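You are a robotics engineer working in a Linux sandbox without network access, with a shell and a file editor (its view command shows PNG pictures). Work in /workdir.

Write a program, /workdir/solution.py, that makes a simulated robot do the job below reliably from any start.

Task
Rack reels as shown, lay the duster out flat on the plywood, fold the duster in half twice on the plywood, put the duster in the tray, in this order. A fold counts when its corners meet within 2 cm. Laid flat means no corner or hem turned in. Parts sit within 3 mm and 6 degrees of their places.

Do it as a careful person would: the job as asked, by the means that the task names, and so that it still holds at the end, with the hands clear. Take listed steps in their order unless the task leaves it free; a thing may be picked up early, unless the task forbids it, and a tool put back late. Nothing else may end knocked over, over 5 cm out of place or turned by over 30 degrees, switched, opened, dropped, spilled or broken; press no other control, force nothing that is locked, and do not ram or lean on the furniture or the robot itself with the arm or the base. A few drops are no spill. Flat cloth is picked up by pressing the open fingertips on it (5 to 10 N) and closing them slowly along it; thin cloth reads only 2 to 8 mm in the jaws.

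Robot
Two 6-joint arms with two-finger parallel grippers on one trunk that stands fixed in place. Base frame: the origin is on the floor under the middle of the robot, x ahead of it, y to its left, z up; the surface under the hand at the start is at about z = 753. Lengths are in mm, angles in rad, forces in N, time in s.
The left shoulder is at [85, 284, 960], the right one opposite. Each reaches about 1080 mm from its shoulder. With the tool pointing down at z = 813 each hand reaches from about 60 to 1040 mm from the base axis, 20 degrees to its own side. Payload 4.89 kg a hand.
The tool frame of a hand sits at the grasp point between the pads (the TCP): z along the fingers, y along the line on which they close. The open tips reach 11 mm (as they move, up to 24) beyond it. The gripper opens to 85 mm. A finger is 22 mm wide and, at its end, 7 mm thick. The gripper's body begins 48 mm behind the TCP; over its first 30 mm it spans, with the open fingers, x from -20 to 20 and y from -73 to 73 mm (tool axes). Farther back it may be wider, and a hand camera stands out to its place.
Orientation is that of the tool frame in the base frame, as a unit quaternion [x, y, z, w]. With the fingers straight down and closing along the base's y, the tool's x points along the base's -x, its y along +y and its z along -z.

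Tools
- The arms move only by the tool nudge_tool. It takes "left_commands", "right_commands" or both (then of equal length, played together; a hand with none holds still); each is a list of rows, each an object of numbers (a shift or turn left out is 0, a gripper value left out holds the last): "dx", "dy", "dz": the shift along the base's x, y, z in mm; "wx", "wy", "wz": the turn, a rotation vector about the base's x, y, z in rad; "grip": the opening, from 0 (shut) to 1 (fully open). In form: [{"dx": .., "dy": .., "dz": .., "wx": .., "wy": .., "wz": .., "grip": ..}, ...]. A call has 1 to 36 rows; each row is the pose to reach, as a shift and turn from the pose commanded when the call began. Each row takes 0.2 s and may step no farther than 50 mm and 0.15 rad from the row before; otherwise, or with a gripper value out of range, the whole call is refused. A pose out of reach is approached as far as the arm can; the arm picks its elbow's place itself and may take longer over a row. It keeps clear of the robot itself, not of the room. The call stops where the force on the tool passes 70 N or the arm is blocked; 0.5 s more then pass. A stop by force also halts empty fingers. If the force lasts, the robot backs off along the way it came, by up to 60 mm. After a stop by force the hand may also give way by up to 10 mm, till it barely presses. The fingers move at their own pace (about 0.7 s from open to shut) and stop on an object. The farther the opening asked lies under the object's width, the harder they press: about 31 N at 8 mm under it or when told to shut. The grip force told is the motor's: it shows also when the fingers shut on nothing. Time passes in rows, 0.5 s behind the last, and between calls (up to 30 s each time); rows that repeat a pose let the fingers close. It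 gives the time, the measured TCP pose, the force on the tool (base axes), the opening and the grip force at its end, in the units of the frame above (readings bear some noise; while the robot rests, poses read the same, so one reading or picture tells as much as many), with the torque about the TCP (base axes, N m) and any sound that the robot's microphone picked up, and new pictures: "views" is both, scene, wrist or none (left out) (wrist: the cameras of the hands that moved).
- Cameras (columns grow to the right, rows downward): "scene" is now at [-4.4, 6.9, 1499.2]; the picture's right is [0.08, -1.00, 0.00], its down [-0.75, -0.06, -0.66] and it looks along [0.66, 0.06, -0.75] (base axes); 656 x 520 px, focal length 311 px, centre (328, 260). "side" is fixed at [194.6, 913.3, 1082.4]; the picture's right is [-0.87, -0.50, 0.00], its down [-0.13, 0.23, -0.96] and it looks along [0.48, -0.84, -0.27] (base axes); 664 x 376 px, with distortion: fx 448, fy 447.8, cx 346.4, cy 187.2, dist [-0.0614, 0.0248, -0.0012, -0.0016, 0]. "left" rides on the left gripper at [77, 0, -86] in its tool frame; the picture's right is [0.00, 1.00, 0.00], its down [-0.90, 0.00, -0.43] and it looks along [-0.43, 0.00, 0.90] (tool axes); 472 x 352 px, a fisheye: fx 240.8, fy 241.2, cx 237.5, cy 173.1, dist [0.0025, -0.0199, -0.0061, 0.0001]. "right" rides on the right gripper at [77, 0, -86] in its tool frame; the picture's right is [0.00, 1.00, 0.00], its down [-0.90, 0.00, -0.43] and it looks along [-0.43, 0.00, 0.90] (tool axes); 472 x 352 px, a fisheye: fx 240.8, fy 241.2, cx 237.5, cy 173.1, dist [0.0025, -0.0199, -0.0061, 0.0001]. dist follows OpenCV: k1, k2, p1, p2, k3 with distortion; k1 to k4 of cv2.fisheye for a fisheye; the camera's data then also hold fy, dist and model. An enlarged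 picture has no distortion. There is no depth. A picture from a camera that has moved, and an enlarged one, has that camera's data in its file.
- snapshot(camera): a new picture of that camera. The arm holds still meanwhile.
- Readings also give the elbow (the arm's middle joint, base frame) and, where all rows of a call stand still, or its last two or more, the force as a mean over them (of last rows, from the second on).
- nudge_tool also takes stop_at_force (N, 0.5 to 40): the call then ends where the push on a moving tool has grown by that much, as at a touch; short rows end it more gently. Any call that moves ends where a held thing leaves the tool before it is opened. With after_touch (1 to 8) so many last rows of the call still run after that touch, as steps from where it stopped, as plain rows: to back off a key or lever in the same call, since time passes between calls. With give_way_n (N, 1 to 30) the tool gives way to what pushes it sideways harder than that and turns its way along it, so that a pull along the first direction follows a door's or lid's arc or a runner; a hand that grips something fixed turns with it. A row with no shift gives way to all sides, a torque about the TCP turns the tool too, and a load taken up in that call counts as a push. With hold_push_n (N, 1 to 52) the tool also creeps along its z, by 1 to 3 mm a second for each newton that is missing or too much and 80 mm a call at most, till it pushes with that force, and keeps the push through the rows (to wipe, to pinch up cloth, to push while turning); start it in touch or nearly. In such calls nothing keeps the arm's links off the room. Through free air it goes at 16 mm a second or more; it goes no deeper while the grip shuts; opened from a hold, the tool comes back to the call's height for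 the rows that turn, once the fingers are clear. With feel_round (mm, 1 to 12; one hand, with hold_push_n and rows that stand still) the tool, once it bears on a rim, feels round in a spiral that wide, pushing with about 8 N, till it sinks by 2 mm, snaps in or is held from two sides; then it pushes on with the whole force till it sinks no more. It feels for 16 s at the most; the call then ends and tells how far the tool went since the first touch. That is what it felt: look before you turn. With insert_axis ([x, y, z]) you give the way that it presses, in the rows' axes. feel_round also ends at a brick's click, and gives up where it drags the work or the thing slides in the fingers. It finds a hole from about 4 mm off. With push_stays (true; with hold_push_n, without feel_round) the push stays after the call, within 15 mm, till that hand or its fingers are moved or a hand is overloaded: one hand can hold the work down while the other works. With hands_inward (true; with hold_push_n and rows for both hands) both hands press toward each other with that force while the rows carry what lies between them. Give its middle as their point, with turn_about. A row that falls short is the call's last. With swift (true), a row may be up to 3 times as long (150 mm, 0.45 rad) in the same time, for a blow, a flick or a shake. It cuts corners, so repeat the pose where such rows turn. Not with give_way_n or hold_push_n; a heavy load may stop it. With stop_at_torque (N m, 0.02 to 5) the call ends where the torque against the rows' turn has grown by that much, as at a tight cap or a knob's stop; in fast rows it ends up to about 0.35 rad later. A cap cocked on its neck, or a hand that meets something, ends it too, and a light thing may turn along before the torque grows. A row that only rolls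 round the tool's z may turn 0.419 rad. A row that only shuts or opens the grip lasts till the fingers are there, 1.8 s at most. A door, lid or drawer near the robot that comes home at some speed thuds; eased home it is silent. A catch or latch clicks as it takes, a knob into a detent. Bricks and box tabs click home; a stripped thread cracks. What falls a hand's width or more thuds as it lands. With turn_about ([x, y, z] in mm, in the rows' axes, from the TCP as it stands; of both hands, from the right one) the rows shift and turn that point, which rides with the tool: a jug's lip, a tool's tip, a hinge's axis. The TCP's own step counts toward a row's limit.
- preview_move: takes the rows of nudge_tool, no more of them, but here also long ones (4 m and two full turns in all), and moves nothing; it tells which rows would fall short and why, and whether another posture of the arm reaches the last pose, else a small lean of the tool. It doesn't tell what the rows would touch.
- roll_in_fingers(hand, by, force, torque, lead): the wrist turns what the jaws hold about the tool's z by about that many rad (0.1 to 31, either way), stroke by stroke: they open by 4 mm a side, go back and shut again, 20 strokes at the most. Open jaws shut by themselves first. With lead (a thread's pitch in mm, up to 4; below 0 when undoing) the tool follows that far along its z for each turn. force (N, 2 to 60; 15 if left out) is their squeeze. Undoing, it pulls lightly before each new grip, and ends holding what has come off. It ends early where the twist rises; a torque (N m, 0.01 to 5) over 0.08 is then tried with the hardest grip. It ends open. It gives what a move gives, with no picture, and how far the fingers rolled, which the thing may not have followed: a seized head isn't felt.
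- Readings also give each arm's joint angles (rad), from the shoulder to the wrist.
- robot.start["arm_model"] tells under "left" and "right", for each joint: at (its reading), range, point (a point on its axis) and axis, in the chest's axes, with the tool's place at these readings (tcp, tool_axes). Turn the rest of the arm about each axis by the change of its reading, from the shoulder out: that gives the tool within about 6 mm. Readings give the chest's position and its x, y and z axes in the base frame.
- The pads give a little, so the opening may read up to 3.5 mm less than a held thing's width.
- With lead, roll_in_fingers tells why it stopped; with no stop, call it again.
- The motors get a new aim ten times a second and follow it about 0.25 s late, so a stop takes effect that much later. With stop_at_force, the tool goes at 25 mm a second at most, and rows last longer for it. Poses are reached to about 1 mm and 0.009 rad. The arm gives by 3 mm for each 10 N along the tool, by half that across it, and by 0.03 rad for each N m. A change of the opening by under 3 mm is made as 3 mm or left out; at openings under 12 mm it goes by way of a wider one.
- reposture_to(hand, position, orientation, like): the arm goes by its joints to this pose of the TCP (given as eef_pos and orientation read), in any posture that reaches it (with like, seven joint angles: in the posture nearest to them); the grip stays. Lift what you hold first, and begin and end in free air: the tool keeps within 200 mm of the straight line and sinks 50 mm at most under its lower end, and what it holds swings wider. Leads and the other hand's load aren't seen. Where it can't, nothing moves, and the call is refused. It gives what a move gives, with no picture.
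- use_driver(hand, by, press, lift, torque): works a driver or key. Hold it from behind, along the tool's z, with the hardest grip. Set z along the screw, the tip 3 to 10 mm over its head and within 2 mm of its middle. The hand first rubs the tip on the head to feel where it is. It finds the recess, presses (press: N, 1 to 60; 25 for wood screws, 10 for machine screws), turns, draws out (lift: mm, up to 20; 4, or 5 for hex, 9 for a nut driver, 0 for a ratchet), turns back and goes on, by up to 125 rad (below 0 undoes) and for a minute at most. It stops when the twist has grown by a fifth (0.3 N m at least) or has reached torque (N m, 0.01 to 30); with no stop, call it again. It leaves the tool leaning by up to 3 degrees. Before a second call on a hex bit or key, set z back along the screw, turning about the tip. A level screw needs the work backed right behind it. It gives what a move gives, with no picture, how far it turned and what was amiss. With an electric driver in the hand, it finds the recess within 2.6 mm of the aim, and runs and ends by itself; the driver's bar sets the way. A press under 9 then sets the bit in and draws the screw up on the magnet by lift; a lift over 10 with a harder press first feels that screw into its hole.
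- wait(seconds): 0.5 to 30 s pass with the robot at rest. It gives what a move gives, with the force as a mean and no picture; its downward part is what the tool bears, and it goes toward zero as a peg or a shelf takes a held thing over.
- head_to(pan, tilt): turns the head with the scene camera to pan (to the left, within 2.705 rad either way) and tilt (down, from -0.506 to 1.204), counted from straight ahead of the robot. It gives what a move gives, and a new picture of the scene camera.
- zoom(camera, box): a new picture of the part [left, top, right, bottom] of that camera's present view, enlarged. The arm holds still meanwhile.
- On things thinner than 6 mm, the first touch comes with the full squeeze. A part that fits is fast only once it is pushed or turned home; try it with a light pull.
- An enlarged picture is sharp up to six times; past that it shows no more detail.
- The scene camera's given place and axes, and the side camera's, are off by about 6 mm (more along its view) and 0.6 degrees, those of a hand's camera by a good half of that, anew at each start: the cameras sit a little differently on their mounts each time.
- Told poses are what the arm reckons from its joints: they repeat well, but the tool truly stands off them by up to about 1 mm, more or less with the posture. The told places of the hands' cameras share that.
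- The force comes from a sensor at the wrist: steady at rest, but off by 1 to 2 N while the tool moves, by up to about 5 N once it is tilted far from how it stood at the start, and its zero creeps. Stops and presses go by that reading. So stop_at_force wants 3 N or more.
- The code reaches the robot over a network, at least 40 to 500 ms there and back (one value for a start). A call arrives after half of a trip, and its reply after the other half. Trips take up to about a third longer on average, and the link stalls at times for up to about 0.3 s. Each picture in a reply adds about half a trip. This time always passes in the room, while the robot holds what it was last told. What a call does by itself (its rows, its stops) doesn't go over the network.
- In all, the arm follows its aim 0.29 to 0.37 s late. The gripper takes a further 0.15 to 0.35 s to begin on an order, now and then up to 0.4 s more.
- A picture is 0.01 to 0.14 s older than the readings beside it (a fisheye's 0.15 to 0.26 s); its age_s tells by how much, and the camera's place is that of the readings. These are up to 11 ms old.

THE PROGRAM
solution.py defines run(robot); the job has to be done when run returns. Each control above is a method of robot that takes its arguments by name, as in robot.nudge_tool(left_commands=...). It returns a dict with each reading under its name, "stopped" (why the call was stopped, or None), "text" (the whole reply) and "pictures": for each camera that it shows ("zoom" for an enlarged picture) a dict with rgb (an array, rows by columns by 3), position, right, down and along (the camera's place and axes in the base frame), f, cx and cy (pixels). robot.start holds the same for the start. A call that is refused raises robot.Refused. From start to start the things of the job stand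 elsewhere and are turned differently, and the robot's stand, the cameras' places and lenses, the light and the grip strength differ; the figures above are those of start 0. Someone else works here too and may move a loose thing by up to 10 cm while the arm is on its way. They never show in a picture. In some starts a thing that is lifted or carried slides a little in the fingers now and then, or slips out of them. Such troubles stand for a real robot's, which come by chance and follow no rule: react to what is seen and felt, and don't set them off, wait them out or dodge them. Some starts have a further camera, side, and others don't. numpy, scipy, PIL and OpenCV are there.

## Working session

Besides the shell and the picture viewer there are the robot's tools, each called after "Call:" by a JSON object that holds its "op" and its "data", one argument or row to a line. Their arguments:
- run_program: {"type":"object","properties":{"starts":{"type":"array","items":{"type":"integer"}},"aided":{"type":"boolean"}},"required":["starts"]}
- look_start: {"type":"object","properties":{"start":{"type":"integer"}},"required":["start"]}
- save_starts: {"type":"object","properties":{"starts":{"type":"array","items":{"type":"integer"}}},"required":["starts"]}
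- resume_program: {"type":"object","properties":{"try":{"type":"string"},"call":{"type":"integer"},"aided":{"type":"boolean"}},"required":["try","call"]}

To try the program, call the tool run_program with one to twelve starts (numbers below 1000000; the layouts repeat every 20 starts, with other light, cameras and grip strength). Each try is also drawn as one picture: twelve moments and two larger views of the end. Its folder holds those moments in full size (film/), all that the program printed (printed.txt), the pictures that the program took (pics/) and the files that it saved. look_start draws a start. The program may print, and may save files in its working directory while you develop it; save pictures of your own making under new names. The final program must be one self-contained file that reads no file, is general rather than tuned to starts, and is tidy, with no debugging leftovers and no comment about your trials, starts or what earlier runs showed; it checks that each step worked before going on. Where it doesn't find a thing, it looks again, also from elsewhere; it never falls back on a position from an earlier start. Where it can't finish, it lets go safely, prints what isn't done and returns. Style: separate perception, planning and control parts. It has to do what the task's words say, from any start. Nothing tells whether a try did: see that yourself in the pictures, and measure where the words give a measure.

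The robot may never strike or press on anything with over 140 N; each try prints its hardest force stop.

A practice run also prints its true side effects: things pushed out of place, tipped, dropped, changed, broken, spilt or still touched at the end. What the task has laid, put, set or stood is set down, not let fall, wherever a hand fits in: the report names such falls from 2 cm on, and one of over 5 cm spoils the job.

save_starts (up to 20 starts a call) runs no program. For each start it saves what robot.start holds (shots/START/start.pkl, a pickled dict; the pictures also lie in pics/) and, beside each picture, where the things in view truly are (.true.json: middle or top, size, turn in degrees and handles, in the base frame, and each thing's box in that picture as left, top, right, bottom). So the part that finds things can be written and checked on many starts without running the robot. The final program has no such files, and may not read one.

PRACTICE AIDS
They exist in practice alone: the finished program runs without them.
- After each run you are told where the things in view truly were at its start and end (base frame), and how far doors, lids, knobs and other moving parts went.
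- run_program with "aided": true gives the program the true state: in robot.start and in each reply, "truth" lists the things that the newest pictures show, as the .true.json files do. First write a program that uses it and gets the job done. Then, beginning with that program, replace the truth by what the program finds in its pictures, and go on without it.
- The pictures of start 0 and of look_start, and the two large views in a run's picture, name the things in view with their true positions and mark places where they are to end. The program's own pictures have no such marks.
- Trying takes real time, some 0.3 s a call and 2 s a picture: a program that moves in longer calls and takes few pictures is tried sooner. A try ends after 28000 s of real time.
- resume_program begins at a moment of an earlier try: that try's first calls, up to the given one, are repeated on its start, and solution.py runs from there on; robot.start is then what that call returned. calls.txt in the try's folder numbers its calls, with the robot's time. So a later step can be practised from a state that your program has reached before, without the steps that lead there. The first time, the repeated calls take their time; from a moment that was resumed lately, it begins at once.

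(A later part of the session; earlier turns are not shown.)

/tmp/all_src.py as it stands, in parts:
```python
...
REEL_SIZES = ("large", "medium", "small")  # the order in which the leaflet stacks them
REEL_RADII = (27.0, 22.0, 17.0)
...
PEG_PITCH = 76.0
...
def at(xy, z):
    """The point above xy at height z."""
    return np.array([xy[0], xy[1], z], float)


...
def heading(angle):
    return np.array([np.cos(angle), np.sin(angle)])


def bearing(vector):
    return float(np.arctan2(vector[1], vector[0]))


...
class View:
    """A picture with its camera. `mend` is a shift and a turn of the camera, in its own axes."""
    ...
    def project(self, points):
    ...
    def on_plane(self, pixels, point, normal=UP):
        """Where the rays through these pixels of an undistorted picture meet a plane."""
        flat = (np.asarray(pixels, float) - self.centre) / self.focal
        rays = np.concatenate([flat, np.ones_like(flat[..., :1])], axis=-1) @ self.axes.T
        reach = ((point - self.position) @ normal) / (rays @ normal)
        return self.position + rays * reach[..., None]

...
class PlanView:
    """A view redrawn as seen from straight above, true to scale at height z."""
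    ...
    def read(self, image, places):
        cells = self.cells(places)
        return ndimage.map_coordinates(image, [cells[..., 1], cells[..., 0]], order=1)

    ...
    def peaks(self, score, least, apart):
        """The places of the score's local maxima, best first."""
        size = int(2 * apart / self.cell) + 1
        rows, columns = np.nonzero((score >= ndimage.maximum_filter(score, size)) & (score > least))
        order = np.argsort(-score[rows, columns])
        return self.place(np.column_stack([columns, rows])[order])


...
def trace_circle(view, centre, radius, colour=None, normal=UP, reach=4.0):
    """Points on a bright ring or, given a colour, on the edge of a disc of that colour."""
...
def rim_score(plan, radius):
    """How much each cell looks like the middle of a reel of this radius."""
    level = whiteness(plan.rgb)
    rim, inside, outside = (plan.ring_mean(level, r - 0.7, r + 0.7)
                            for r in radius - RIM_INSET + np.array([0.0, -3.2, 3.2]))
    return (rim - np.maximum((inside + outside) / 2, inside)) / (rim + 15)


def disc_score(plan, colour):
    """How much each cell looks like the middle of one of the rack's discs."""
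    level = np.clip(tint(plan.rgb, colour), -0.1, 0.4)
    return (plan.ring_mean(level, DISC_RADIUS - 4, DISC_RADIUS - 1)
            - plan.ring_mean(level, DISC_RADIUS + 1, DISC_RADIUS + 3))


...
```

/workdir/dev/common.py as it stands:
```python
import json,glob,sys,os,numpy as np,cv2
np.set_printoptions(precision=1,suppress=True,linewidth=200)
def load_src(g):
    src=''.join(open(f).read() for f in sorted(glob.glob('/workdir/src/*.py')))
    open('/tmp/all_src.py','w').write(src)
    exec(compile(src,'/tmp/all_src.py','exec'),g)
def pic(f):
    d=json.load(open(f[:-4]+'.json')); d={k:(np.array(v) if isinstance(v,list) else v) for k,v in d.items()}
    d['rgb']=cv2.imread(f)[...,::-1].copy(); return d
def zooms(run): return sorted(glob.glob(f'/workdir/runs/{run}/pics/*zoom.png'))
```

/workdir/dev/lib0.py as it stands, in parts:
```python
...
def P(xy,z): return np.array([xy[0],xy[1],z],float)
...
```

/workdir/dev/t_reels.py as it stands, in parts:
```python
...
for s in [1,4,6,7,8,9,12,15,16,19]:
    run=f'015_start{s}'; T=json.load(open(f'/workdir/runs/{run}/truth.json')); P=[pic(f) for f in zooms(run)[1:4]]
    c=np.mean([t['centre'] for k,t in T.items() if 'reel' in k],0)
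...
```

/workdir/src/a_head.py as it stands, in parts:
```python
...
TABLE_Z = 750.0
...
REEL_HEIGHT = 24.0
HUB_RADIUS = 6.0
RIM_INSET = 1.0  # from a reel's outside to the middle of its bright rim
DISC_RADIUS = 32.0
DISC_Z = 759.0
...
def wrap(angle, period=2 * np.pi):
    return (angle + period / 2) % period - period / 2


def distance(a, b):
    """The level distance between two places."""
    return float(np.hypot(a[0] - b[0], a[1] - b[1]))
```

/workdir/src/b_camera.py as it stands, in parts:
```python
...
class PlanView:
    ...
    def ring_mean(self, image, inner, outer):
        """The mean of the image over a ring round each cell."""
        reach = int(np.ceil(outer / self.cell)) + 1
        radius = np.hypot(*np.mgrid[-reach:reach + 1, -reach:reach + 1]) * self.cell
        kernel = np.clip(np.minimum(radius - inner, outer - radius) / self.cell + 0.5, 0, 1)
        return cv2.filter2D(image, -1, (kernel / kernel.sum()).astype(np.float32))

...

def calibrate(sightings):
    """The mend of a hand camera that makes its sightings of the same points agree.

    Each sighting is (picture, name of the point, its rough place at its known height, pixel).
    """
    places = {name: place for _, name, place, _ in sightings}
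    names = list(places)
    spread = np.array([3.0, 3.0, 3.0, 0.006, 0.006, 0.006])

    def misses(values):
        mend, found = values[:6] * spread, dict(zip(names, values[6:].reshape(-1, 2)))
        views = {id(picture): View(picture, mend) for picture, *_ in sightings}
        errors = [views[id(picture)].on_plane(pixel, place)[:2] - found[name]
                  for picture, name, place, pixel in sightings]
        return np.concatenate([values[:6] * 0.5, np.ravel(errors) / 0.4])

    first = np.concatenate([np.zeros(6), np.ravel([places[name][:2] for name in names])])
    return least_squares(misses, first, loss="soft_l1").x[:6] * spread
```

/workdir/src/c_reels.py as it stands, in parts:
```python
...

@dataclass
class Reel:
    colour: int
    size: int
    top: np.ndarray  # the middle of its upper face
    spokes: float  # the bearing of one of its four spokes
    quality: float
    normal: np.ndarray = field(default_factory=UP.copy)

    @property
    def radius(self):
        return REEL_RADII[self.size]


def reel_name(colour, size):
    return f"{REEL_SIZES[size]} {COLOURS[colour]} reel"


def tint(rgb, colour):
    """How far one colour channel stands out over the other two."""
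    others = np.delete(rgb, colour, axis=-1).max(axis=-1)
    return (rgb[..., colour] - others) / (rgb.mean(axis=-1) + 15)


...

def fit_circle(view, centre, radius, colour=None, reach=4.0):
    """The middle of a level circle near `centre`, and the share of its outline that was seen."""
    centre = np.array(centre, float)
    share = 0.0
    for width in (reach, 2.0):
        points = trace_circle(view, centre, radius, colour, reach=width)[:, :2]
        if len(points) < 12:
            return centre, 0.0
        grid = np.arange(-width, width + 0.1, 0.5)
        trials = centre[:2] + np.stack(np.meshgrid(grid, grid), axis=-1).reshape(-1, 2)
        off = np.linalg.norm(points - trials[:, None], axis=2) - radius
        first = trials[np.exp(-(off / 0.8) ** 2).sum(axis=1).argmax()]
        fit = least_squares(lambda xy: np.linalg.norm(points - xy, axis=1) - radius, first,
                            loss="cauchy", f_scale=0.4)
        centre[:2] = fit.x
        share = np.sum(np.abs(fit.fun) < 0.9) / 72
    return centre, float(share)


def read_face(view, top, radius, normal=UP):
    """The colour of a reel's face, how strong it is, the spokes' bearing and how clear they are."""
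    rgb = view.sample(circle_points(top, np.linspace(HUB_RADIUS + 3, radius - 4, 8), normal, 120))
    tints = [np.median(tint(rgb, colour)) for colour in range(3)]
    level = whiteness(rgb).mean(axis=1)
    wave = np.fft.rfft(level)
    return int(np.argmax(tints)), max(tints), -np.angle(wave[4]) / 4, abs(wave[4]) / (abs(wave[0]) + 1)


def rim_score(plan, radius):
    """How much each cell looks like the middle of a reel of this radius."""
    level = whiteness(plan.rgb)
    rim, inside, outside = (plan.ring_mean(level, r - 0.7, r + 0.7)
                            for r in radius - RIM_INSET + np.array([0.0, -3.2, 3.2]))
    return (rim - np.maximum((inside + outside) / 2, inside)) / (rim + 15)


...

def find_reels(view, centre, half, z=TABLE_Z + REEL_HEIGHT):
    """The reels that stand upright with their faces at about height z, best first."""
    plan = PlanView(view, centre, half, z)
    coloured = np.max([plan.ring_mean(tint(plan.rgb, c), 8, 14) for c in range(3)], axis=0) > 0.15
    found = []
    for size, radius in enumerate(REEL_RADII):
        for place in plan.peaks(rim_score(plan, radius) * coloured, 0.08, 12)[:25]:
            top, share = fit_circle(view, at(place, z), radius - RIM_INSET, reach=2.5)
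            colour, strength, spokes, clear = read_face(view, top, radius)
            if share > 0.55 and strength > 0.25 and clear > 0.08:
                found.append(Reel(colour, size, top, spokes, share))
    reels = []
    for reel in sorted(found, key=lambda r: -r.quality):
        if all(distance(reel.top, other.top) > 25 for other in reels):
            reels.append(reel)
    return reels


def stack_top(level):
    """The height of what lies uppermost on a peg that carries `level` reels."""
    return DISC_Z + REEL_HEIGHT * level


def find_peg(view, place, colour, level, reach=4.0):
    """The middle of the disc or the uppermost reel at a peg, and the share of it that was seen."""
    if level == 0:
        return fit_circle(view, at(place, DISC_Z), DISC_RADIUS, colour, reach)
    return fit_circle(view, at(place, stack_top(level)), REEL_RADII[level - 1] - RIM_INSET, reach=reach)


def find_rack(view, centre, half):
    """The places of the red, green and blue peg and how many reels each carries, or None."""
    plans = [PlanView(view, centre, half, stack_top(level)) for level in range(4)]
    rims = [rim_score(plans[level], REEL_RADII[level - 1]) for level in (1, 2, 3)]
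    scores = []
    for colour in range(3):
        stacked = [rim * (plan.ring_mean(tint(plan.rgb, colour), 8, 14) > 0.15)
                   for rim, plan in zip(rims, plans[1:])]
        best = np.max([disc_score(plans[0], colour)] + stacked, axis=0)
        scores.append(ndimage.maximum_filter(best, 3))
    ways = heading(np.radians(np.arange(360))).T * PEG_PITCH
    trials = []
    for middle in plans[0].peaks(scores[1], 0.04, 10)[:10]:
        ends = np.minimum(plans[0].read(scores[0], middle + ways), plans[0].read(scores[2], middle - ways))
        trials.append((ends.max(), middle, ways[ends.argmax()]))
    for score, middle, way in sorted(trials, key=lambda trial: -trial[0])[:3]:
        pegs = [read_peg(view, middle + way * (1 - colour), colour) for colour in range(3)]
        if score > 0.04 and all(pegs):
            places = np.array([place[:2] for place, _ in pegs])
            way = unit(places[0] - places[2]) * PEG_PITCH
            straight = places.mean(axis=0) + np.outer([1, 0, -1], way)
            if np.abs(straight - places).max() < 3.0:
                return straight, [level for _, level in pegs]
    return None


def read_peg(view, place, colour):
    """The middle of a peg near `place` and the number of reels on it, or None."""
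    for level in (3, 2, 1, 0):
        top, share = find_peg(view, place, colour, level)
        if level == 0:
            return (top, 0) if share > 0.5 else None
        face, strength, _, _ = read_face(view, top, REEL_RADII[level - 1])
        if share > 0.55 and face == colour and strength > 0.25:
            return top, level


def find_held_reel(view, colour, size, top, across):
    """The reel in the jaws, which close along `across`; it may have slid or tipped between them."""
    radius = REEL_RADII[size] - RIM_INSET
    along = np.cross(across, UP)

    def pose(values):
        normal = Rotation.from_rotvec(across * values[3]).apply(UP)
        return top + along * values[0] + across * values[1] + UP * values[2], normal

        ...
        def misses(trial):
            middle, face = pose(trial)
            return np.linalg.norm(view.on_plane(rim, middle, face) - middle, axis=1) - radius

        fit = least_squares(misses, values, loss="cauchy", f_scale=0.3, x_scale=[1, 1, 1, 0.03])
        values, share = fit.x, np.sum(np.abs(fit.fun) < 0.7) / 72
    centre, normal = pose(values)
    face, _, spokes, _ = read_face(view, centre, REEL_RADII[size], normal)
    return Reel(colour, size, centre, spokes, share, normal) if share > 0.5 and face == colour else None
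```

View /workdir/dev/o.png

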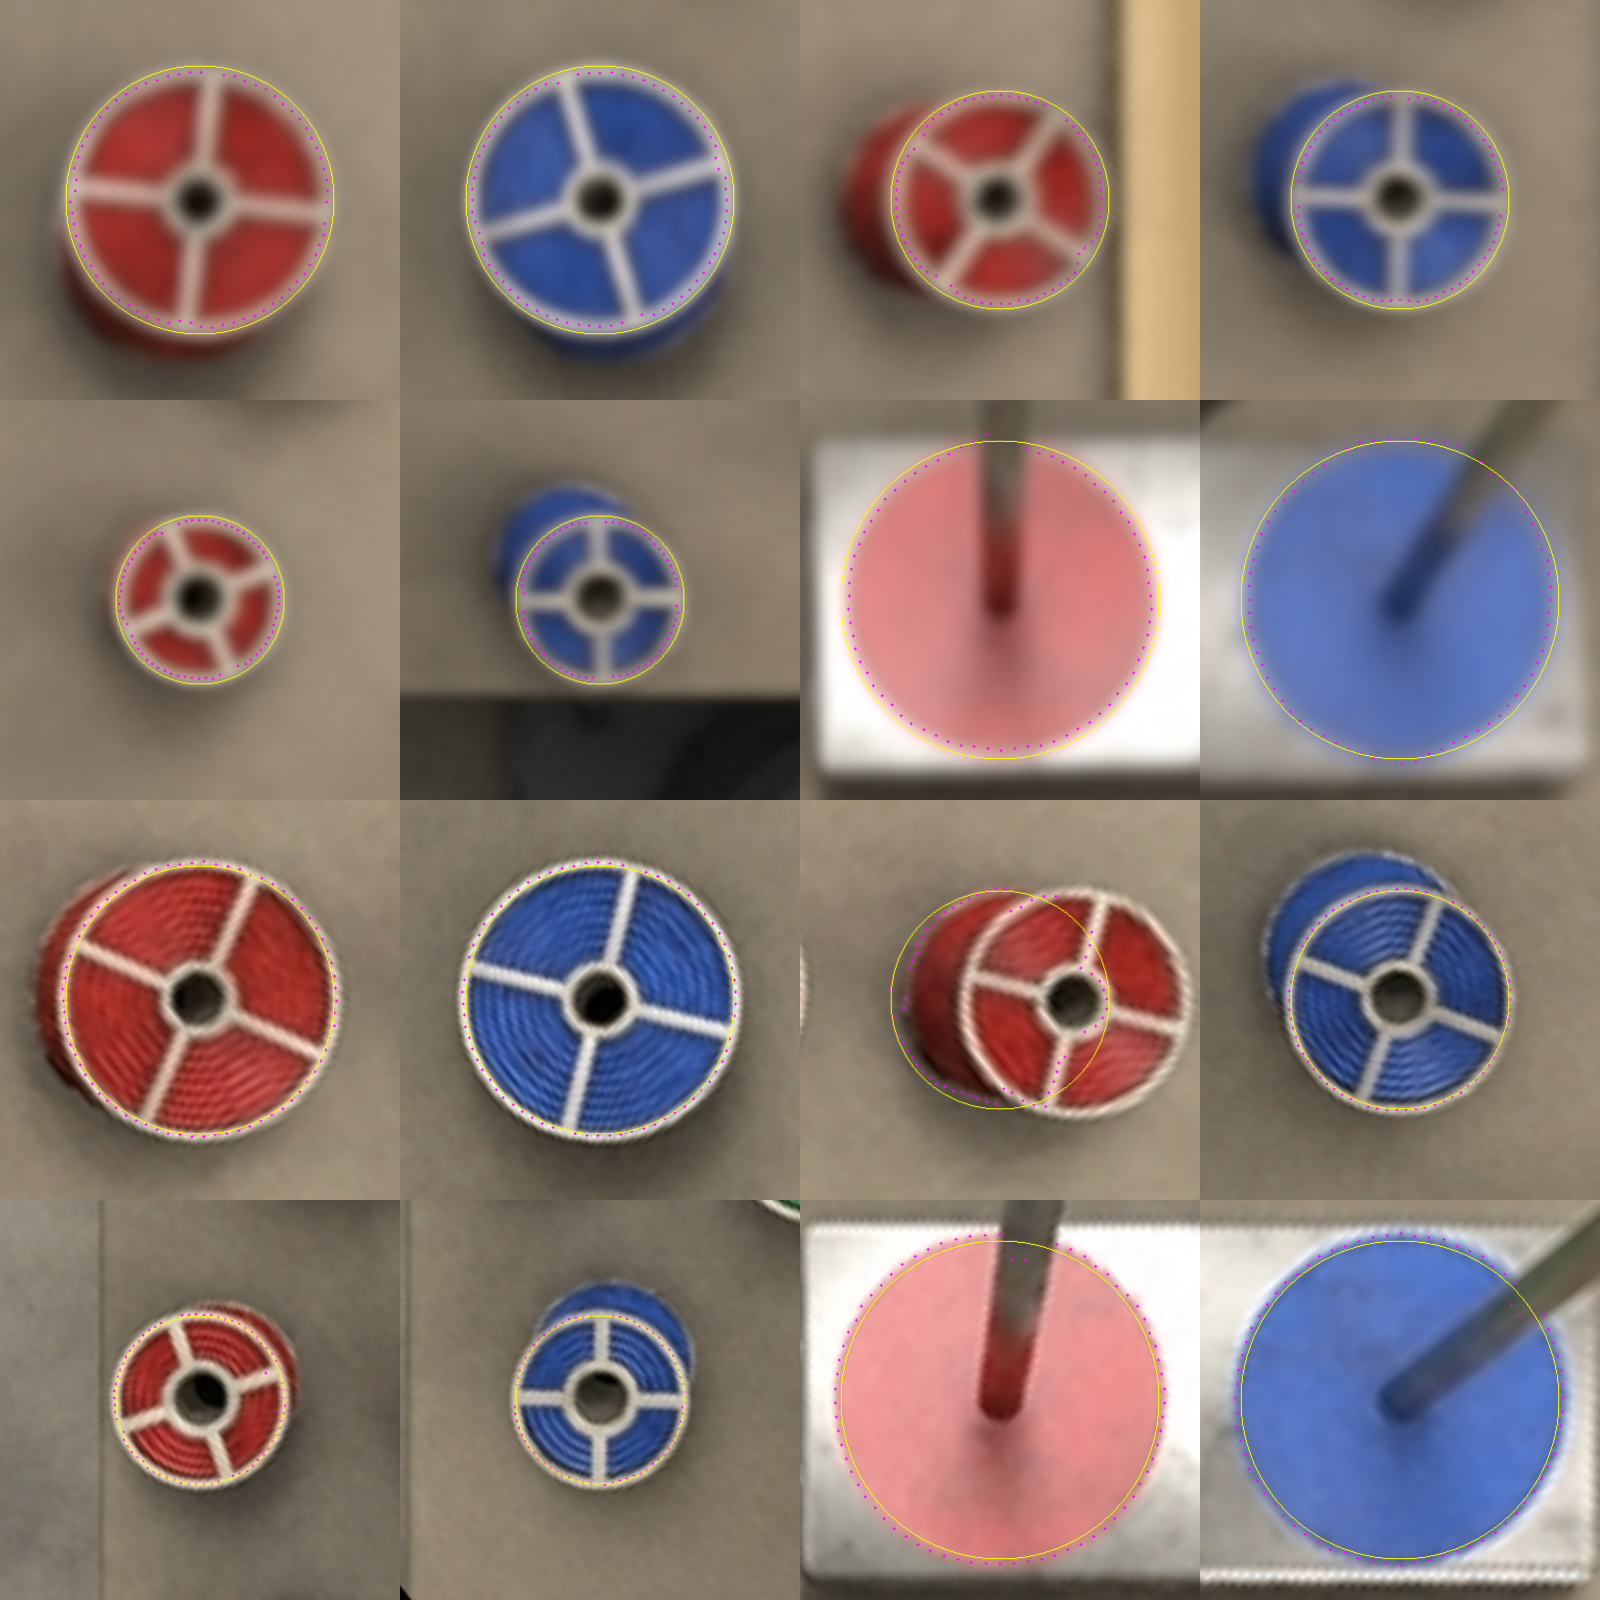

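```bash
cd /workdir/dev && cat > t1.py <<'EOF'
from common import *
import time
load_src(globals())
for s in [1,4,6,7,8,9,12,15,16,19]:
    run=f'015_start{s}'; T=json.load(open(f'/workdir/runs/{run}/truth.json')); P=[pic(f) for f in zooms(run)[1:4]]
    c=np.mean([t['centre'] for k,t in T.items() if 'reel' in k],0)
    S=[]
    for p in P:
        v=View(p)
        plan=PlanView(v,c,380,774)
        for k,t in T.items():
            if k.endswith(' reel'):
                size=REEL_SIZES.index(k.split()[0]); r=REEL_RADII[size]
                sc=np.maximum(rim_score(plan,r),rim_score(plan,r+1))
                pk=plan.peaks(sc,0.1,12); pk=pk[np.linalg.norm(pk-t['centre'][:2],axis=1).argmin()]
                pts=trace_circle(v,at(pk,774),r-.5,reach=3)[:,:2]
                if len(pts)<50: continue
                f=least_squares(lambda q:np.linalg.norm(pts-q[:2],axis=1)-q[2],[*pk,r-1],loss='cauchy',f_scale=.4)
                if np.median(abs(f.fun))>.25: continue
                S.append((p,at(t['centre'],t['foot_top_z'][1]),v.project(at(f.x,774)),r,v.project(np.c_[pts,np.full(len(pts),774)])))
    for nf in (0,1):
        def res(m):
            out=[]
            for p,t,px,r,rim in S:
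                v=View(p,m[:6]); v.focal=v.focal*(1+m[6]*nf); out.append(v.on_plane(px,t)[:2]-t[:2])
            return np.ravel(out)
        f=least_squares(res,np.zeros(7),x_scale=[1,1,1,.003,.003,.003,.003],loss='soft_l1')
        R={27:[],22:[],17:[]}
        for p,t,px,r,rim in S:
            v=View(p,f.x[:6]); v.focal=v.focal*(1+f.x[6]*nf); R[r].append(np.median(np.linalg.norm(v.on_plane(rim,t)-v.on_plane(px,t),axis=1))-r)
        print(s,len(S),f.x[:3],np.degrees(f.x[3:6]).round(2).tolist(),'f %.3f'%f.x[6],'rms %.2f'%np.std(f.fun),[round(np.mean(x),2) for x in R.values()])
EOF
python3 t1.py
```

```text
1 27 [ 3.2 -5.2 -4.3] [-0.99, -0.27, -0.15] f 0.000 rms 0.85 [np.float64(-0.96), np.float64(-0.97), np.float64(-1.05)]
1 27 [ 3.2 -5.1 -5.3] [-0.98, -0.28, -0.15] f 0.003 rms 0.85 [np.float64(-0.97), np.float64(-0.97), np.float64(-1.05)]
4 25 [ 4.  -4.6 13.3] [0.03, -0.1, -0.07] f 0.000 rms 0.39 [np.float64(-0.85), np.float64(-0.79), np.float64(-0.76)]
4 25 [ 4.  -4.7 11.8] [0.02, -0.09, -0.08] f 0.005 rms 0.38 [np.float64(-0.86), np.float64(-0.78), np.float64(-0.75)]
6 27 [-0.1  2.6  6.8] [0.62, 0.18, -0.04] f 0.000 rms 0.65 [np.float64(-0.88), np.float64(-0.88), np.float64(-0.86)]
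6 27 [ 0.3  2.6 10.4] [0.63, 0.12, -0.05] f -0.011 rms 0.64 [np.float64(-0.89), np.float64(-0.87), np.float64(-0.87)]
7 26 [-1.1  3.7 -1.4] [0.38, -0.12, 0.21] f 0.000 rms 0.40 [np.float64(-0.75), np.float64(-0.76), np.float64(-0.68)]
7 26 [-1.   3.9  1.5] [0.42, -0.14, 0.22] f -0.009 rms 0.38 [np.float64(-0.75), np.float64(-0.76), np.float64(-0.69)]
8 27 [ 1.7  0.6 -5.3] [-0.5, -0.31, -0.19] f 0.000 rms 0.41 [np.float64(-0.81), np.float64(-0.85), np.float64(-0.81)]
8 27 [ 1.7  0.5 -4.8] [-0.51, -0.32, -0.19] f -0.002 rms 0.41 [np.float64(-0.8), np.float64(-0.86), np.float64(-0.82)]
9 27 [-2.7  3.6 -1.4] [0.29, 0.03, -0.32] f 0.000 rms 0.37 [np.float64(-0.93), np.float64(-0.85), np.float64(-0.85)]
9 27 [-2.7  3.3  0.3] [0.24, 0.03, -0.32] f -0.006 rms 0.37 [np.float64(-0.91), np.float64(-0.86), np.float64(-0.85)]
12 27 [4.9 2.2 1.2] [0.13, 0.01, -0.19] f 0.000 rms 0.31 [np.float64(-0.93), np.float64(-0.91), np.float64(-0.86)]
12 27 [4.9 2.2 1.7] [0.14, 0.01, -0.19] f -0.001 rms 0.30 [np.float64(-0.93), np.float64(-0.9), np.float64(-0.86)]
15 27 [ 1.  -3.5  6.2] [-0.31, -0.09, -0.09] f 0.000 rms 0.46 [np.float64(-0.81), np.float64(-0.81), np.float64(-0.79)]
15 27 [ 0.9 -3.5  3.3] [-0.3, -0.08, -0.09] f 0.009 rms 0.45 [np.float64(-0.85), np.float64(-0.82), np.float64(-0.77)]
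16 27 [-5.1  4.8  3. ] [1.29, 0.57, 0.61] f 0.000 rms 1.05 [np.float64(-0.73), np.float64(-0.82), np.float64(-0.67)]
16 27 [-5.1  4.7  2.5] [1.28, 0.57, 0.61] f 0.001 rms 1.05 [np.float64(-0.72), np.float64(-0.82), np.float64(-0.66)]
19 27 [ 3.6 -0.9 -3. ] [-0.51, -0.42, -0.33] f 0.000 rms 1.32 [np.float64(-0.95), np.float64(-0.95), np.float64(-0.93)]
19 27 [ 3.6 -1.  -3.7] [-0.53, -0.42, -0.34] f 0.002 rms 1.32 [np.float64(-0.95), np.float64(-0.94), np.float64(-0.93)]
```

```bash
cd /workdir/dev && cat >> t1.py <<'EOF'
    for p in P:
        e=np.array([r for r,q in zip(f.fun.reshape(-1,2),S) if q[0] is p]); print('     ',e.mean(0),e.std(0),p['age_s'])
    print(open(f'/workdir/runs/{run}/calls.txt').read().split('\n')[3:8])
EOF
sed -i 's/for nf in (0,1)/for nf in (0,)/; s/for s in \[1,4,6,7,8,9,12,15,16,19\]/for s in [1,4,6,12,16,19]/' t1.py; python3 t1.py
```

```text
1 27 [ 3.2 -5.2 -4.3] [-0.99, -0.27, -0.15] f 0.000 rms 0.85 [np.float64(-0.96), np.float64(-0.97), np.float64(-1.05)]
      [-0.  -0.2] [0.4 0.4] 0.199
      [-1.4  0.7] [0.5 0.3] 0.205
      [-1.  -0.8] [0.7 0.5] 0.215
['4 3.6 s zoom', '5 6.1 s nudge_tool', '6 6.3 s zoom', '7 10.1 s nudge_tool', '8 10.3 s zoom']
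4 25 [ 4.  -4.6 13.3] [0.03, -0.1, -0.07] f 0.000 rms 0.39 [np.float64(-0.85), np.float64(-0.79), np.float64(-0.76)]
      [0.  0.1] [0.3 0.4] 0.205
      [-0.2 -0.4] [0.3 0.3] 0.208
      [ 0.2 -0.3] [0.3 0.3] 0.222
['4 4.8 s zoom', '5 7.5 s nudge_tool', '6 8.0 s zoom', '7 12.0 s nudge_tool', '8 12.4 s zoom']
6 27 [-0.1  2.6  6.8] [0.62, 0.18, -0.04] f 0.000 rms 0.65 [np.float64(-0.88), np.float64(-0.88), np.float64(-0.86)]
      [-0.3  0.3] [0.4 0.3] 0.19
      [0.8 0.7] [0.5 0.4] 0.183
      [-0.5  0.4] [0.4 0.4] 0.18
['4 3.3 s zoom', '5 5.8 s nudge_tool', '6 6.2 s zoom', '7 9.8 s nudge_tool', '8 10.2 s zoom']
12 27 [4.9 2.2 1.2] [0.13, 0.01, -0.19] f 0.000 rms 0.31 [np.float64(-0.93), np.float64(-0.91), np.float64(-0.86)]
      [-0.  0.] [0.3 0.3] 0.251
      [-0.1  0.2] [0.2 0.3] 0.227
      [-0.2 -0. ] [0.3 0.4] 0.235
['4 2.7 s zoom', '5 5.0 s nudge_tool', '6 5.1 s zoom', '7 8.5 s nudge_tool', '8 8.7 s zoom']
16 27 [-5.1  4.8  3. ] [1.29, 0.57, 0.61] f 0.000 rms 1.05 [np.float64(-0.73), np.float64(-0.82), np.float64(-0.67)]
      [0.1 0.3] [0.5 0.6] 0.221
      [ 1.1 -1.4] [0.6 0.7] 0.221
      [1.2 0.5] [0.8 0.4] 0.236
['4 2.7 s zoom', '5 4.9 s nudge_tool', '6 5.0 s zoom', '7 8.5 s nudge_tool', '8 8.6 s zoom']
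19 27 [ 3.6 -0.9 -3. ] [-0.51, -0.42, -0.33] f 0.000 rms 1.32 [np.float64(-0.95), np.float64(-0.95), np.float64(-0.93)]
      [-0.4  0.2] [0.5 0.6] 0.17
      [-0.4  1.9] [0.6 0.5] 0.186
      [-2.  -0.5] [0.9 0.5] 0.159
['4 3.0 s zoom', '5 5.2 s nudge_tool', '6 5.3 s zoom', '7 8.6 s nudge_tool', '8 8.7 s zoom']
```

```bash
cd /workdir && python3 - <<'EOF'
import re
s=open('src/c_reels.py').read()
a=s.index('def fit_circle'); b=s.index('def read_face')
s=s[:a]+'''def fit_circle(view, centre, radius, colour=None, reach=4.0):
    """The level circle of about this radius near `centre`."""
    circle = Circle(np.array(centre, float), radius, 0.0)
    for width in (reach, 2.0):
        points = trace_circle(view, circle.centre, circle.radius, colour, reach=width)[:, :2]
        if len(points) < 12:
            return Circle(circle.centre, radius, 0.0)
        grid = np.arange(-width, width + 0.1, 0.5)
        trials = circle.centre[:2] + np.stack(np.meshgrid(grid, grid), axis=-1).reshape(-1, 2)
        off = np.linalg.norm(points - trials[:, None], axis=2) - circle.radius
        first = trials[np.exp(-(off / 1.2) ** 2).sum(axis=1).argmax()]
        fit = least_squares(lambda v: np.linalg.norm(points - v[:2], axis=1) - v[2] * radius, [*first, 1.0],
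                            bounds=([-np.inf, -np.inf, 0.92], [np.inf, np.inf, 1.08]), loss="cauchy", f_scale=0.4)
        circle = Circle(at(fit.x, centre[2]), fit.x[2] * radius, np.sum(np.abs(fit.fun) < 0.9) / 72)
    return circle


'''+s[b:]
s=s.replace('''@dataclass
class Reel:''','''@dataclass
class Circle:
    centre: np.ndarray
    radius: float
    share: float  # how much of its outline was seen


@dataclass
class Reel:''')
s=s.replace('''    quality: float
    normal''','''    rim: Circle
    normal''').replace("    top: np.ndarray  # the middle of its upper face\n","").replace('''    @property
    def radius(self):''','''    @property
    def top(self):
        return self.rim.centre

    @property
    def radius(self):''')
s=s.replace('''    rim, inside, outside = (plan.ring_mean(level, r - 0.7, r + 0.7)
                            for r in radius - RIM_INSET + np.array([0.0, -3.2, 3.2]))
    return (rim - np.maximum((inside + outside) / 2, inside)) / (rim + 15)''','''    rings = [plan.ring_mean(level, r - 0.6, r + 0.6) for r in radius - RIM_INSET + np.arange(-4, 5)]
    return np.max([(rim - np.maximum((inside + outside) / 2, inside)) / (rim + 15)
                   for inside, rim, outside in zip(rings, rings[3:], rings[6:])], axis=0)''')
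a=s.index('def find_reels'); b=s.index('def stack_top')
s=s[:a]+'''def read_reel(view, top, size, reach=2.5):
    """The upright reel of this size with its face near `top`, or None."""
    rim = fit_circle(view, top, REEL_RADII[size] - RIM_INSET, reach=reach)
    colour, strength, spokes, clear = read_face(view, rim.centre, rim.radius + RIM_INSET)
    return Reel(colour, size, spokes, rim) if rim.share > 0.6 and strength > 0.12 and clear > 0.08 else None


def find_reels(view, centre, half):
    """The reels that stand upright on the table."""
    plan = PlanView(view, centre, half, TABLE_Z + REEL_HEIGHT)
    coloured = np.max([plan.ring_mean(tint(plan.rgb, c), 8, 14) for c in range(3)], axis=0) > 0.1
    found = [read_reel(view, at(place, TABLE_Z + REEL_HEIGHT), size)
             for size, radius in enumerate(REEL_RADII)
             for place in plan.peaks(rim_score(plan, radius) * coloured, 0.12, 12)[:20]]
    reels = []
    for reel in sorted(filter(None, found), key=lambda r: -r.rim.share):
        if all(distance(reel.top, other.top) > 25 for other in reels):
            reels.append(reel)
    return reels


'''+s[b:]
a=s.index('def find_peg'); b=s.index('def find_rack')
s=s[:a]+'''def read_peg(view, place, colour, levels=(3, 2, 1, 0), reach=4.0):
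    """The middle of a peg near `place` and the number of reels on it, or None."""
    for level in levels:
        if level == 0:
            disc = fit_circle(view, at(place, DISC_Z), DISC_RADIUS, colour, reach)
            return (disc.centre[:2], 0) if disc.share > 0.55 else None
        reel = read_reel(view, at(place, stack_top(level)), level - 1, reach)
        if reel and reel.colour == colour:
            return reel.top[:2], level
    return None


'''+s[b:]
a=s.index('def read_peg(view, place, colour):'); b=s.index('def find_held_reel')
s=s[:a]+s[b:]
s=s.replace("8, 14) > 0.15)","8, 14) > 0.1)").replace("np.array([place[:2] for place, _ in pegs])","np.array([place for place, _ in pegs])")
s=s.replace("return Reel(colour, size, centre, spokes, share, normal) if","return Reel(colour, size, spokes, Circle(centre, radius, share), normal) if")
open('src/c_reels.py','w').write(s)
s=open('src/b_camera.py').read()
a=s.index('def calibrate')
s=s[:a]+'''def calibrate(sightings):
    """The mend of a hand camera that makes its sightings of the same circles agree.

    Each sighting is (view, name of the circle, the circle as it was found, its true radius).
    """
    places = {name: circle.centre[:2] for _, name, circle, _ in sightings}
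    cross = np.array([[1, 0, 0], [0, 1, 0], [-1, 0, 0], [0, -1, 0]])
    marks = [view.project(circle.centre + cross * circle.radius) for view, _, circle, _ in sightings]
    spread = np.array([4.0, 4.0, 8.0, 0.007, 0.007, 0.007])

    def misses(values):
        found = dict(zip(places, values[6:].reshape(-1, 2)))
        mended = {view: View(view.picture, values[:6] * spread) for view in {s[0] for s in sightings}}
        errors = [values[:6]]
        for (view, name, circle, radius), pixels in zip(sightings, marks):
            points = mended[view].on_plane(pixels, circle.centre)[:, :2]
            middle = points.mean(axis=0)
            errors += [(middle - found[name]) / 0.6, [(np.linalg.norm(points - middle, axis=1).mean() - radius) / 0.25]]
        return np.concatenate(errors)

    first = np.concatenate([np.zeros(6), *places.values()])
    return least_squares(misses, first, loss="soft_l1").x[:6] * spread


'''
open('src/b_camera.py','w').write(s)
EOF
sed -i 's/^RIM_INSET = 1.0 /RIM_INSET = 0.85 /' src/a_head.py
cat > dev/t_reels.py <<'EOF'
from common import *
import time
load_src(globals())
for s in [1,4,6,7,8,9,12,15,16,19]:
    run=f'015_start{s}'; T=json.load(open(f'/workdir/runs/{run}/truth.json')); P=[pic(f) for f in zooms(run)[1:4]]
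    c=np.mean([t['centre'] for k,t in T.items() if 'reel' in k],0)
    S=[];out=[]; t0=time.time()
    for p in P:
        v=View(p); R=find_reels(v,c,380); rk=find_rack(v,c,380)
        bad=[(reel_name(r.colour,r.size),r.top,r.rim.share) for r in R if distance(r.top,T[reel_name(r.colour,r.size)]['centre'])>15]
        out.append((len(R),float(round(min(r.rim.share for r in R),2)),rk and rk[1],bad))
        S+=[(v,(r.colour,r.size),r.rim,r.radius-RIM_INSET) for r in R]
    t1=time.time(); m=calibrate(S); t2=time.time()
    E=[];A=[];K=[]
    for p in P:
        v=View(p,m)
        for r in find_reels(v,c,380):
            t=T[reel_name(r.colour,r.size)]; E.append(r.top[:2]-t['centre'][:2]); A.append(np.degrees(wrap(r.spokes-np.radians(t['yaw']),np.pi/2)))
        rk=find_rack(v,c,380)
        if rk: K.append(rk[0][1]-T['reel rack']['centre'][:2])
    print(s,out,'%.1fs %.1fs'%(t1-t0,t2-t1)); print('   mend',m[:3],np.degrees(m[3:]).round(2).tolist(),'err',np.mean(E,0),np.abs(E).max(0),'ang %.1f'%np.abs(A).max(),'rack',np.array(K).round(1).tolist())
EOF
cd dev; python3 t_reels.py
```

```text
1 [(9, 0.85, None, []), (9, 0.74, None, []), (9, 0.88, None, [])] 6.9s 0.1s
   mend [ 0.3 -0.2 -6.9] [-0.14, 0.04, 0.14] err [-2.2 -0.6] [3.3 1.6] ang 1.1 rack []
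4 [(9, 0.9, None, []), (9, 0.92, None, []), (9, 0.9, None, [])] 8.4s 0.2s
   mend [ 4.1 -4.9 13.7] [-0.02, -0.19, 0.12] err [ 0.3 -0.1] [1.  1.6] ang 3.1 rack []
6 [(9, 0.89, None, []), (9, 0.89, None, []), (9, 0.9, None, [])] 7.8s 0.2s
   mend [ 0.3 -0.6  5.4] [0.1, 0.25, 0.1] err [-0.   1.5] [0.7 2.1] ang 3.2 rack []
7 [(9, 0.9, None, []), (9, 0.92, None, []), (9, 0.78, None, [])] 8.7s 0.1s
   mend [-1.5  1.7  0.3] [0.11, 0.02, 0.12] err [0.5 0.2] [1.5 1.4] ang 2.2 rack []
8 [(9, 0.92, None, []), (9, 0.92, None, []), (9, 0.92, None, [])] 8.6s 0.2s
   mend [-0.5  1.6 -5. ] [-0.26, -0.01, -0.02] err [-0.7  0.2] [1.5 0.8] ang 1.8 rack []
9 [(9, 0.89, None, []), (9, 0.89, None, []), (9, 0.93, None, [])] 8.2s 0.1s
   mend [-2.5  1.6 -2.3] [-0.06, 0.02, 0.04] err [0.1 1.1] [1.1 1.8] ang 2.7 rack []
12 [(9, 0.89, None, []), (9, 0.9, None, []), (9, 0.86, None, [])] 8.5s 0.1s
   mend [4.3 2.7 0. ] [0.2, 0.07, 0.01] err [-0.6  0.2] [1.2 1.2] ang 2.3 rack []
15 [(9, 0.94, None, []), (9, 0.9, None, []), (9, 0.94, None, [])] 7.8s 0.1s
   mend [ 0.2 -2.1  6.8] [-0.02, -0.1, 0.06] err [-0.5 -0.7] [1.2 1.7] ang 2.2 rack []
16 [(9, 0.9, None, []), (9, 0.9, None, []), (9, 0.9, None, [])] 7.7s 0.1s
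   mend [-0.8  0.9  4.4] [0.52, 0.04, 0.22] err [ 2.6 -0. ] [3.4 1.3] ang 1.9 rack []
19 [(9, 0.92, None, []), (9, 0.89, None, []), (9, 0.82, None, [])] 7.3s 0.1s
   mend [ 2.1  0.8 -5. ] [-0.06, -0.13, -0.04] err [-2.8  1.3] [3.4 2.1] ang 2.3 rack []
```

```bash
cd /workdir/dev && cat > t1.py <<'EOF'
from common import *
load_src(globals())
for s in [12,9]:
    run=f'015_start{s}'; T=json.load(open(f'/workdir/runs/{run}/truth.json')); P=[pic(f) for f in zooms(run)[1:4]]
    c=np.mean([t['centre'] for k,t in T.items() if 'reel' in k],0)
    view=View(P[0]); centre=c; half=380
    plans = [PlanView(view, centre, half, stack_top(level)) for level in range(4)]
    rims = [rim_score(plans[level], REEL_RADII[level - 1]) for level in (1, 2, 3)]
    scores = []
    for colour in range(3):
        stacked = [rim * (plan.ring_mean(tint(plan.rgb, colour), 8, 14) > 0.1) for rim, plan in zip(rims, plans[1:])]
        best = np.max([disc_score(plans[0], colour)] + stacked, axis=0)
        scores.append(ndimage.maximum_filter(best, 3))
    ways = heading(np.radians(np.arange(360))).T * PEG_PITCH
    print(T['reel rack'])
    for middle in plans[0].peaks(scores[1], 0.04, 10)[:30]:
        ends = np.minimum(plans[0].read(scores[0], middle + ways), plans[0].read(scores[2], middle - ways))
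        print(middle,plans[0].read(scores[1],middle[None]).round(2).tolist(),ends.max(),ends.argmax())
EOF
python3 t1.py
```

```text
{'name': 'reel rack', 'centre': [643.0, 253.0, 795.0], 'size': [230.0, 70.0, 90.0], 'yaw': -92.0, 'tilt': 0, 'foot_top_z': [750.0, 840.0]}
[554.7 160.7] [0.3700000047683716] 0.07790365 187
[554.7 159.7] [0.3700000047683716] 0.07701039 186
[553.7 161.7] [0.3700000047683716] 0.06824488 186
[553.7 160.7] [0.3700000047683716] 0.06829255 186
[554.7 161.7] [0.3700000047683716] 0.08305383 189
[555.7 159.7] [0.3700000047683716] 0.09602662 188
[555.7 160.7] [0.3700000047683716] 0.09897173 189
[553.7 159.7] [0.3700000047683716] 0.06763963 185
[555.7 161.7] [0.3700000047683716] 0.100157455 189
[716.7 200.7] [0.25] 0.047221646 27
[714.7 199.7] [0.25] 0.059306085 27
[716.7 199.7] [0.25] 0.047245294 27
[715.7 198.7] [0.25] 0.054243624 27
[715.7 199.7] [0.25] 0.054781146 27
[715.7 200.7] [0.25] 0.054431085 27
[714.7 200.7] [0.25] 0.058572415 27
[714.7 198.7] [0.25] 0.059186116 27
[716.7 198.7] [0.25] 0.046177056 27
[696.7 205.7] [0.23999999463558197] 0.02952866 16
[696.7 204.7] [0.23999999463558197] 0.028564742 12
[697.7 204.7] [0.23999999463558197] 0.037882555 17
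[697.7 205.7] [0.23999999463558197] 0.04182615 16
[698.7 203.7] [0.23999999463558197] 0.04165721 18
[697.7 203.7] [0.23999999463558197] 0.034321453 17
[696.7 203.7] [0.23999999463558197] 0.028564742 13
[698.7 205.7] [0.23999999463558197] 0.042157117 17
[698.7 204.7] [0.23999999463558197] 0.042157117 17
[380.7 197.7] [0.18000000715255737] 0.052801795 210
[379.7 198.7] [0.18000000715255737] 0.051538687 213
[380.7 198.7] [0.18000000715255737] 0.050353482 213
{'name': 'reel rack', 'centre': [771.0, 270.0, 795.0], 'size': [230.0, 70.0, 90.0], 'yaw': 99.0, 'tilt': 0, 'foot_top_z': [750.0, 840.0]}
[623.9 219.8] [0.3499999940395355] 3.882125e-05 272
[625.9 220.8] [0.3499999940395355] 3.780144e-05 273
[625.9 219.8] [0.3499999940395355] 3.884453e-05 273
[624.9 221.8] [0.3499999940395355] 3.723784e-05 273
[623.9 221.8] [0.3499999940395355] 3.767356e-05 317
[624.9 219.8] [0.3499999940395355] 3.884453e-05 273
[624.9 220.8] [0.3499999940395355] 3.780144e-05 273
[625.9 221.8] [0.3499999940395355] 3.7245412e-05 274
[623.9 220.8] [0.3499999940395355] 3.7736776e-05 272
[566.9 374.8] [0.30000001192092896] 0.030991297 323
[566.9 373.8] [0.30000001192092896] 0.025776029 322
[565.9 375.8] [0.30000001192092896] 0.03722858 325
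[565.9 373.8] [0.30000001192092896] 0.032545708 322
[565.9 374.8] [0.30000001192092896] 0.035234023 324
[564.9 375.8] [0.30000001192092896] 0.038703106 326
[564.9 374.8] [0.30000001192092896] 0.037719432 324
[564.9 373.8] [0.30000001192092896] 0.03622127 323
[566.9 375.8] [0.30000001192092896] 0.034298774 324
[595.9 246.8] [0.23999999463558197] 0.02381365 11
[596.9 245.8] [0.23999999463558197] 0.018724289 10
[596.9 246.8] [0.23999999463558197] 0.017151965 11
[595.9 245.8] [0.23999999463558197] 0.02486519 11
[596.9 247.8] [0.23999999463558197] 0.015538987 11
[595.9 247.8] [0.23999999463558197] 0.021443551 14
[594.9 247.8] [0.23999999463558197] 0.024789382 10
[594.9 245.8] [0.23999999463558197] 0.026744895 12
[594.9 246.8] [0.23999999463558197] 0.026116677 11
[624.9 248.8] [0.20999999344348907] 3.8887003e-05 322
[625.9 249.8] [0.20999999344348907] 3.890806e-05 323
[623.9 250.8] [0.20999999344348907] 3.7185848e-05 318
```

```bash
cd /workdir && python3 - <<'EOF'
s=open('src/c_reels.py').read()
a=s.index('def find_rack'); b=s.index('def find_held_reel')
s=s[:a]+'''def find_rack(view, centre, half):
    """The rack, known by a red, a green and a blue disc or stack in a row; or None."""
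    pegs = [[], [], []]
    for level in range(4):
        plan = PlanView(view, centre, half, stack_top(level))
        rims = rim_score(plan, REEL_RADII[level - 1]) if level else None
        for colour in range(3):
            if level:
                places = plan.peaks(rims * (plan.ring_mean(tint(plan.rgb, colour), 8, 14) > 0.1), 0.12, 12)
            else:
                places = plan.peaks(disc_score(plan, colour), 0.04, 12)
            pegs[colour] += filter(None, (read_peg(view, place, colour, [level]) for place in places[:5]))
    racks = []
    for row in itertools.product(*pegs):
        red, green, blue = places = np.array([place for place, _ in row])
        misfit = distance((red + blue) / 2, green) / 2.5 + abs(distance(red, blue) / PEG_PITCH - 2) / 0.12
        if misfit < 1.5:
            racks.append((misfit, Rack(places.mean(axis=0), bearing(red - blue), [level for _, level in row])))
    return min(racks, key=lambda entry: entry[0])[1] if racks else None


'''+s[b:]
s=s.replace('''def reel_name''','''@dataclass
class Rack:
    middle: np.ndarray
    axis: float  # the bearing from the blue peg to the red one
    levels: list  # how many reels each peg carries

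    def peg(self, colour):
        return self.middle + heading(self.axis) * PEG_PITCH * (1 - colour)


def reel_name''')
open('src/c_reels.py','w').write(s)
EOF
cd dev; sed -i 's/rk and rk\[1\]/rk and rk.levels/; s/rk\[0\]\[1\]-T/rk.middle-T/' t_reels.py; python3 t_reels.py
```

```text
1 [(9, 0.85, [0, 0, 0], []), (9, 0.74, [0, 0, 0], []), (9, 0.88, [0, 0, 0], [])] 7.8s 0.1s
   mend [ 0.3 -0.2 -6.9] [-0.14, 0.04, 0.14] err [-2.2 -0.6] [3.3 1.6] ang 1.1 rack [[-1.6, -0.8], [-1.1, -1.0], [-1.8, -0.7]]
4 [(9, 0.9, [0, 0, 0], []), (9, 0.92, [0, 0, 0], []), (9, 0.9, [0, 0, 0], [])] 9.1s 0.2s
   mend [ 4.1 -4.9 13.7] [-0.02, -0.19, 0.12] err [ 0.3 -0.1] [1.  1.6] ang 3.1 rack [[-0.1, -0.5], [-0.1, -0.9], [-0.2, -0.7]]
6 [(9, 0.89, [0, 0, 0], []), (9, 0.89, [0, 0, 0], []), (9, 0.9, [0, 0, 0], [])] 8.2s 0.2s
   mend [ 0.3 -0.6  5.4] [0.1, 0.25, 0.1] err [-0.   1.5] [0.7 2.1] ang 3.2 rack [[1.8, 0.0], [1.6, 0.0], [2.3, -0.5]]
7 [(9, 0.9, [0, 0, 0], []), (9, 0.92, [0, 0, 0], []), (9, 0.78, [0, 0, 0], [])] 8.7s 0.1s
   mend [-1.5  1.7  0.3] [0.11, 0.02, 0.12] err [0.5 0.2] [1.5 1.4] ang 2.2 rack [[0.2, 1.4], [0.1, 1.1], [-0.3, 1.1]]
8 [(9, 0.92, [0, 0, 0], []), (9, 0.92, [0, 0, 0], []), (9, 0.92, [0, 0, 0], [])] 8.7s 0.2s
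   mend [-0.5  1.6 -5. ] [-0.26, -0.01, -0.02] err [-0.7  0.2] [1.5 0.8] ang 1.8 rack [[-0.6, -0.0], [-1.1, -0.3], [-0.7, 0.0]]
9 [(9, 0.89, [0, 0, 0], []), (9, 0.89, [0, 0, 0], []), (9, 0.93, [0, 0, 0], [])] 8.4s 0.1s
   mend [-2.5  1.6 -2.3] [-0.06, 0.02, 0.04] err [0.1 1.1] [1.1 1.8] ang 2.7 rack [[0.6, 0.2], [0.3, 0.1], [0.4, -0.1]]
12 [(9, 0.89, [0, 0, 0], []), (9, 0.9, [0, 0, 0], []), (9, 0.86, [0, 0, 0], [])] 8.7s 0.2s
   mend [4.3 2.7 0. ] [0.2, 0.07, 0.01] err [-0.6  0.2] [1.2 1.2] ang 2.3 rack [[-1.0, 0.5], [-1.0, 0.3], [-1.1, 0.1]]
15 [(9, 0.94, [0, 0, 0], []), (9, 0.9, [0, 0, 0], []), (9, 0.94, [0, 0, 0], [])] 8.6s 0.1s
   mend [ 0.2 -2.1  6.8] [-0.02, -0.1, 0.06] err [-0.5 -0.7] [1.2 1.7] ang 2.2 rack [[-1.0, -0.9], [-1.2, -1.3], [-1.4, -2.0]]
16 [(9, 0.9, [0, 0, 0], []), (9, 0.9, [0, 0, 0], []), (9, 0.9, [0, 0, 0], [])] 9.5s 0.1s
   mend [-0.8  0.9  4.4] [0.52, 0.04, 0.22] err [ 2.6 -0. ] [3.4 1.3] ang 1.9 rack [[2.7, 0.4], [2.6, 0.1], [2.3, -0.0]]
19 [(9, 0.92, [0, 0, 0], []), (9, 0.89, [0, 0, 0], []), (9, 0.82, [0, 0, 0], [])] 9.0s 0.1s
   mend [ 2.1  0.8 -5. ] [-0.06, -0.13, -0.04] err [-2.8  1.3] [3.4 2.1] ang 2.3 rack [[-2.8, 1.1], [-2.7, 0.5], [-2.9, 1.1]]
```

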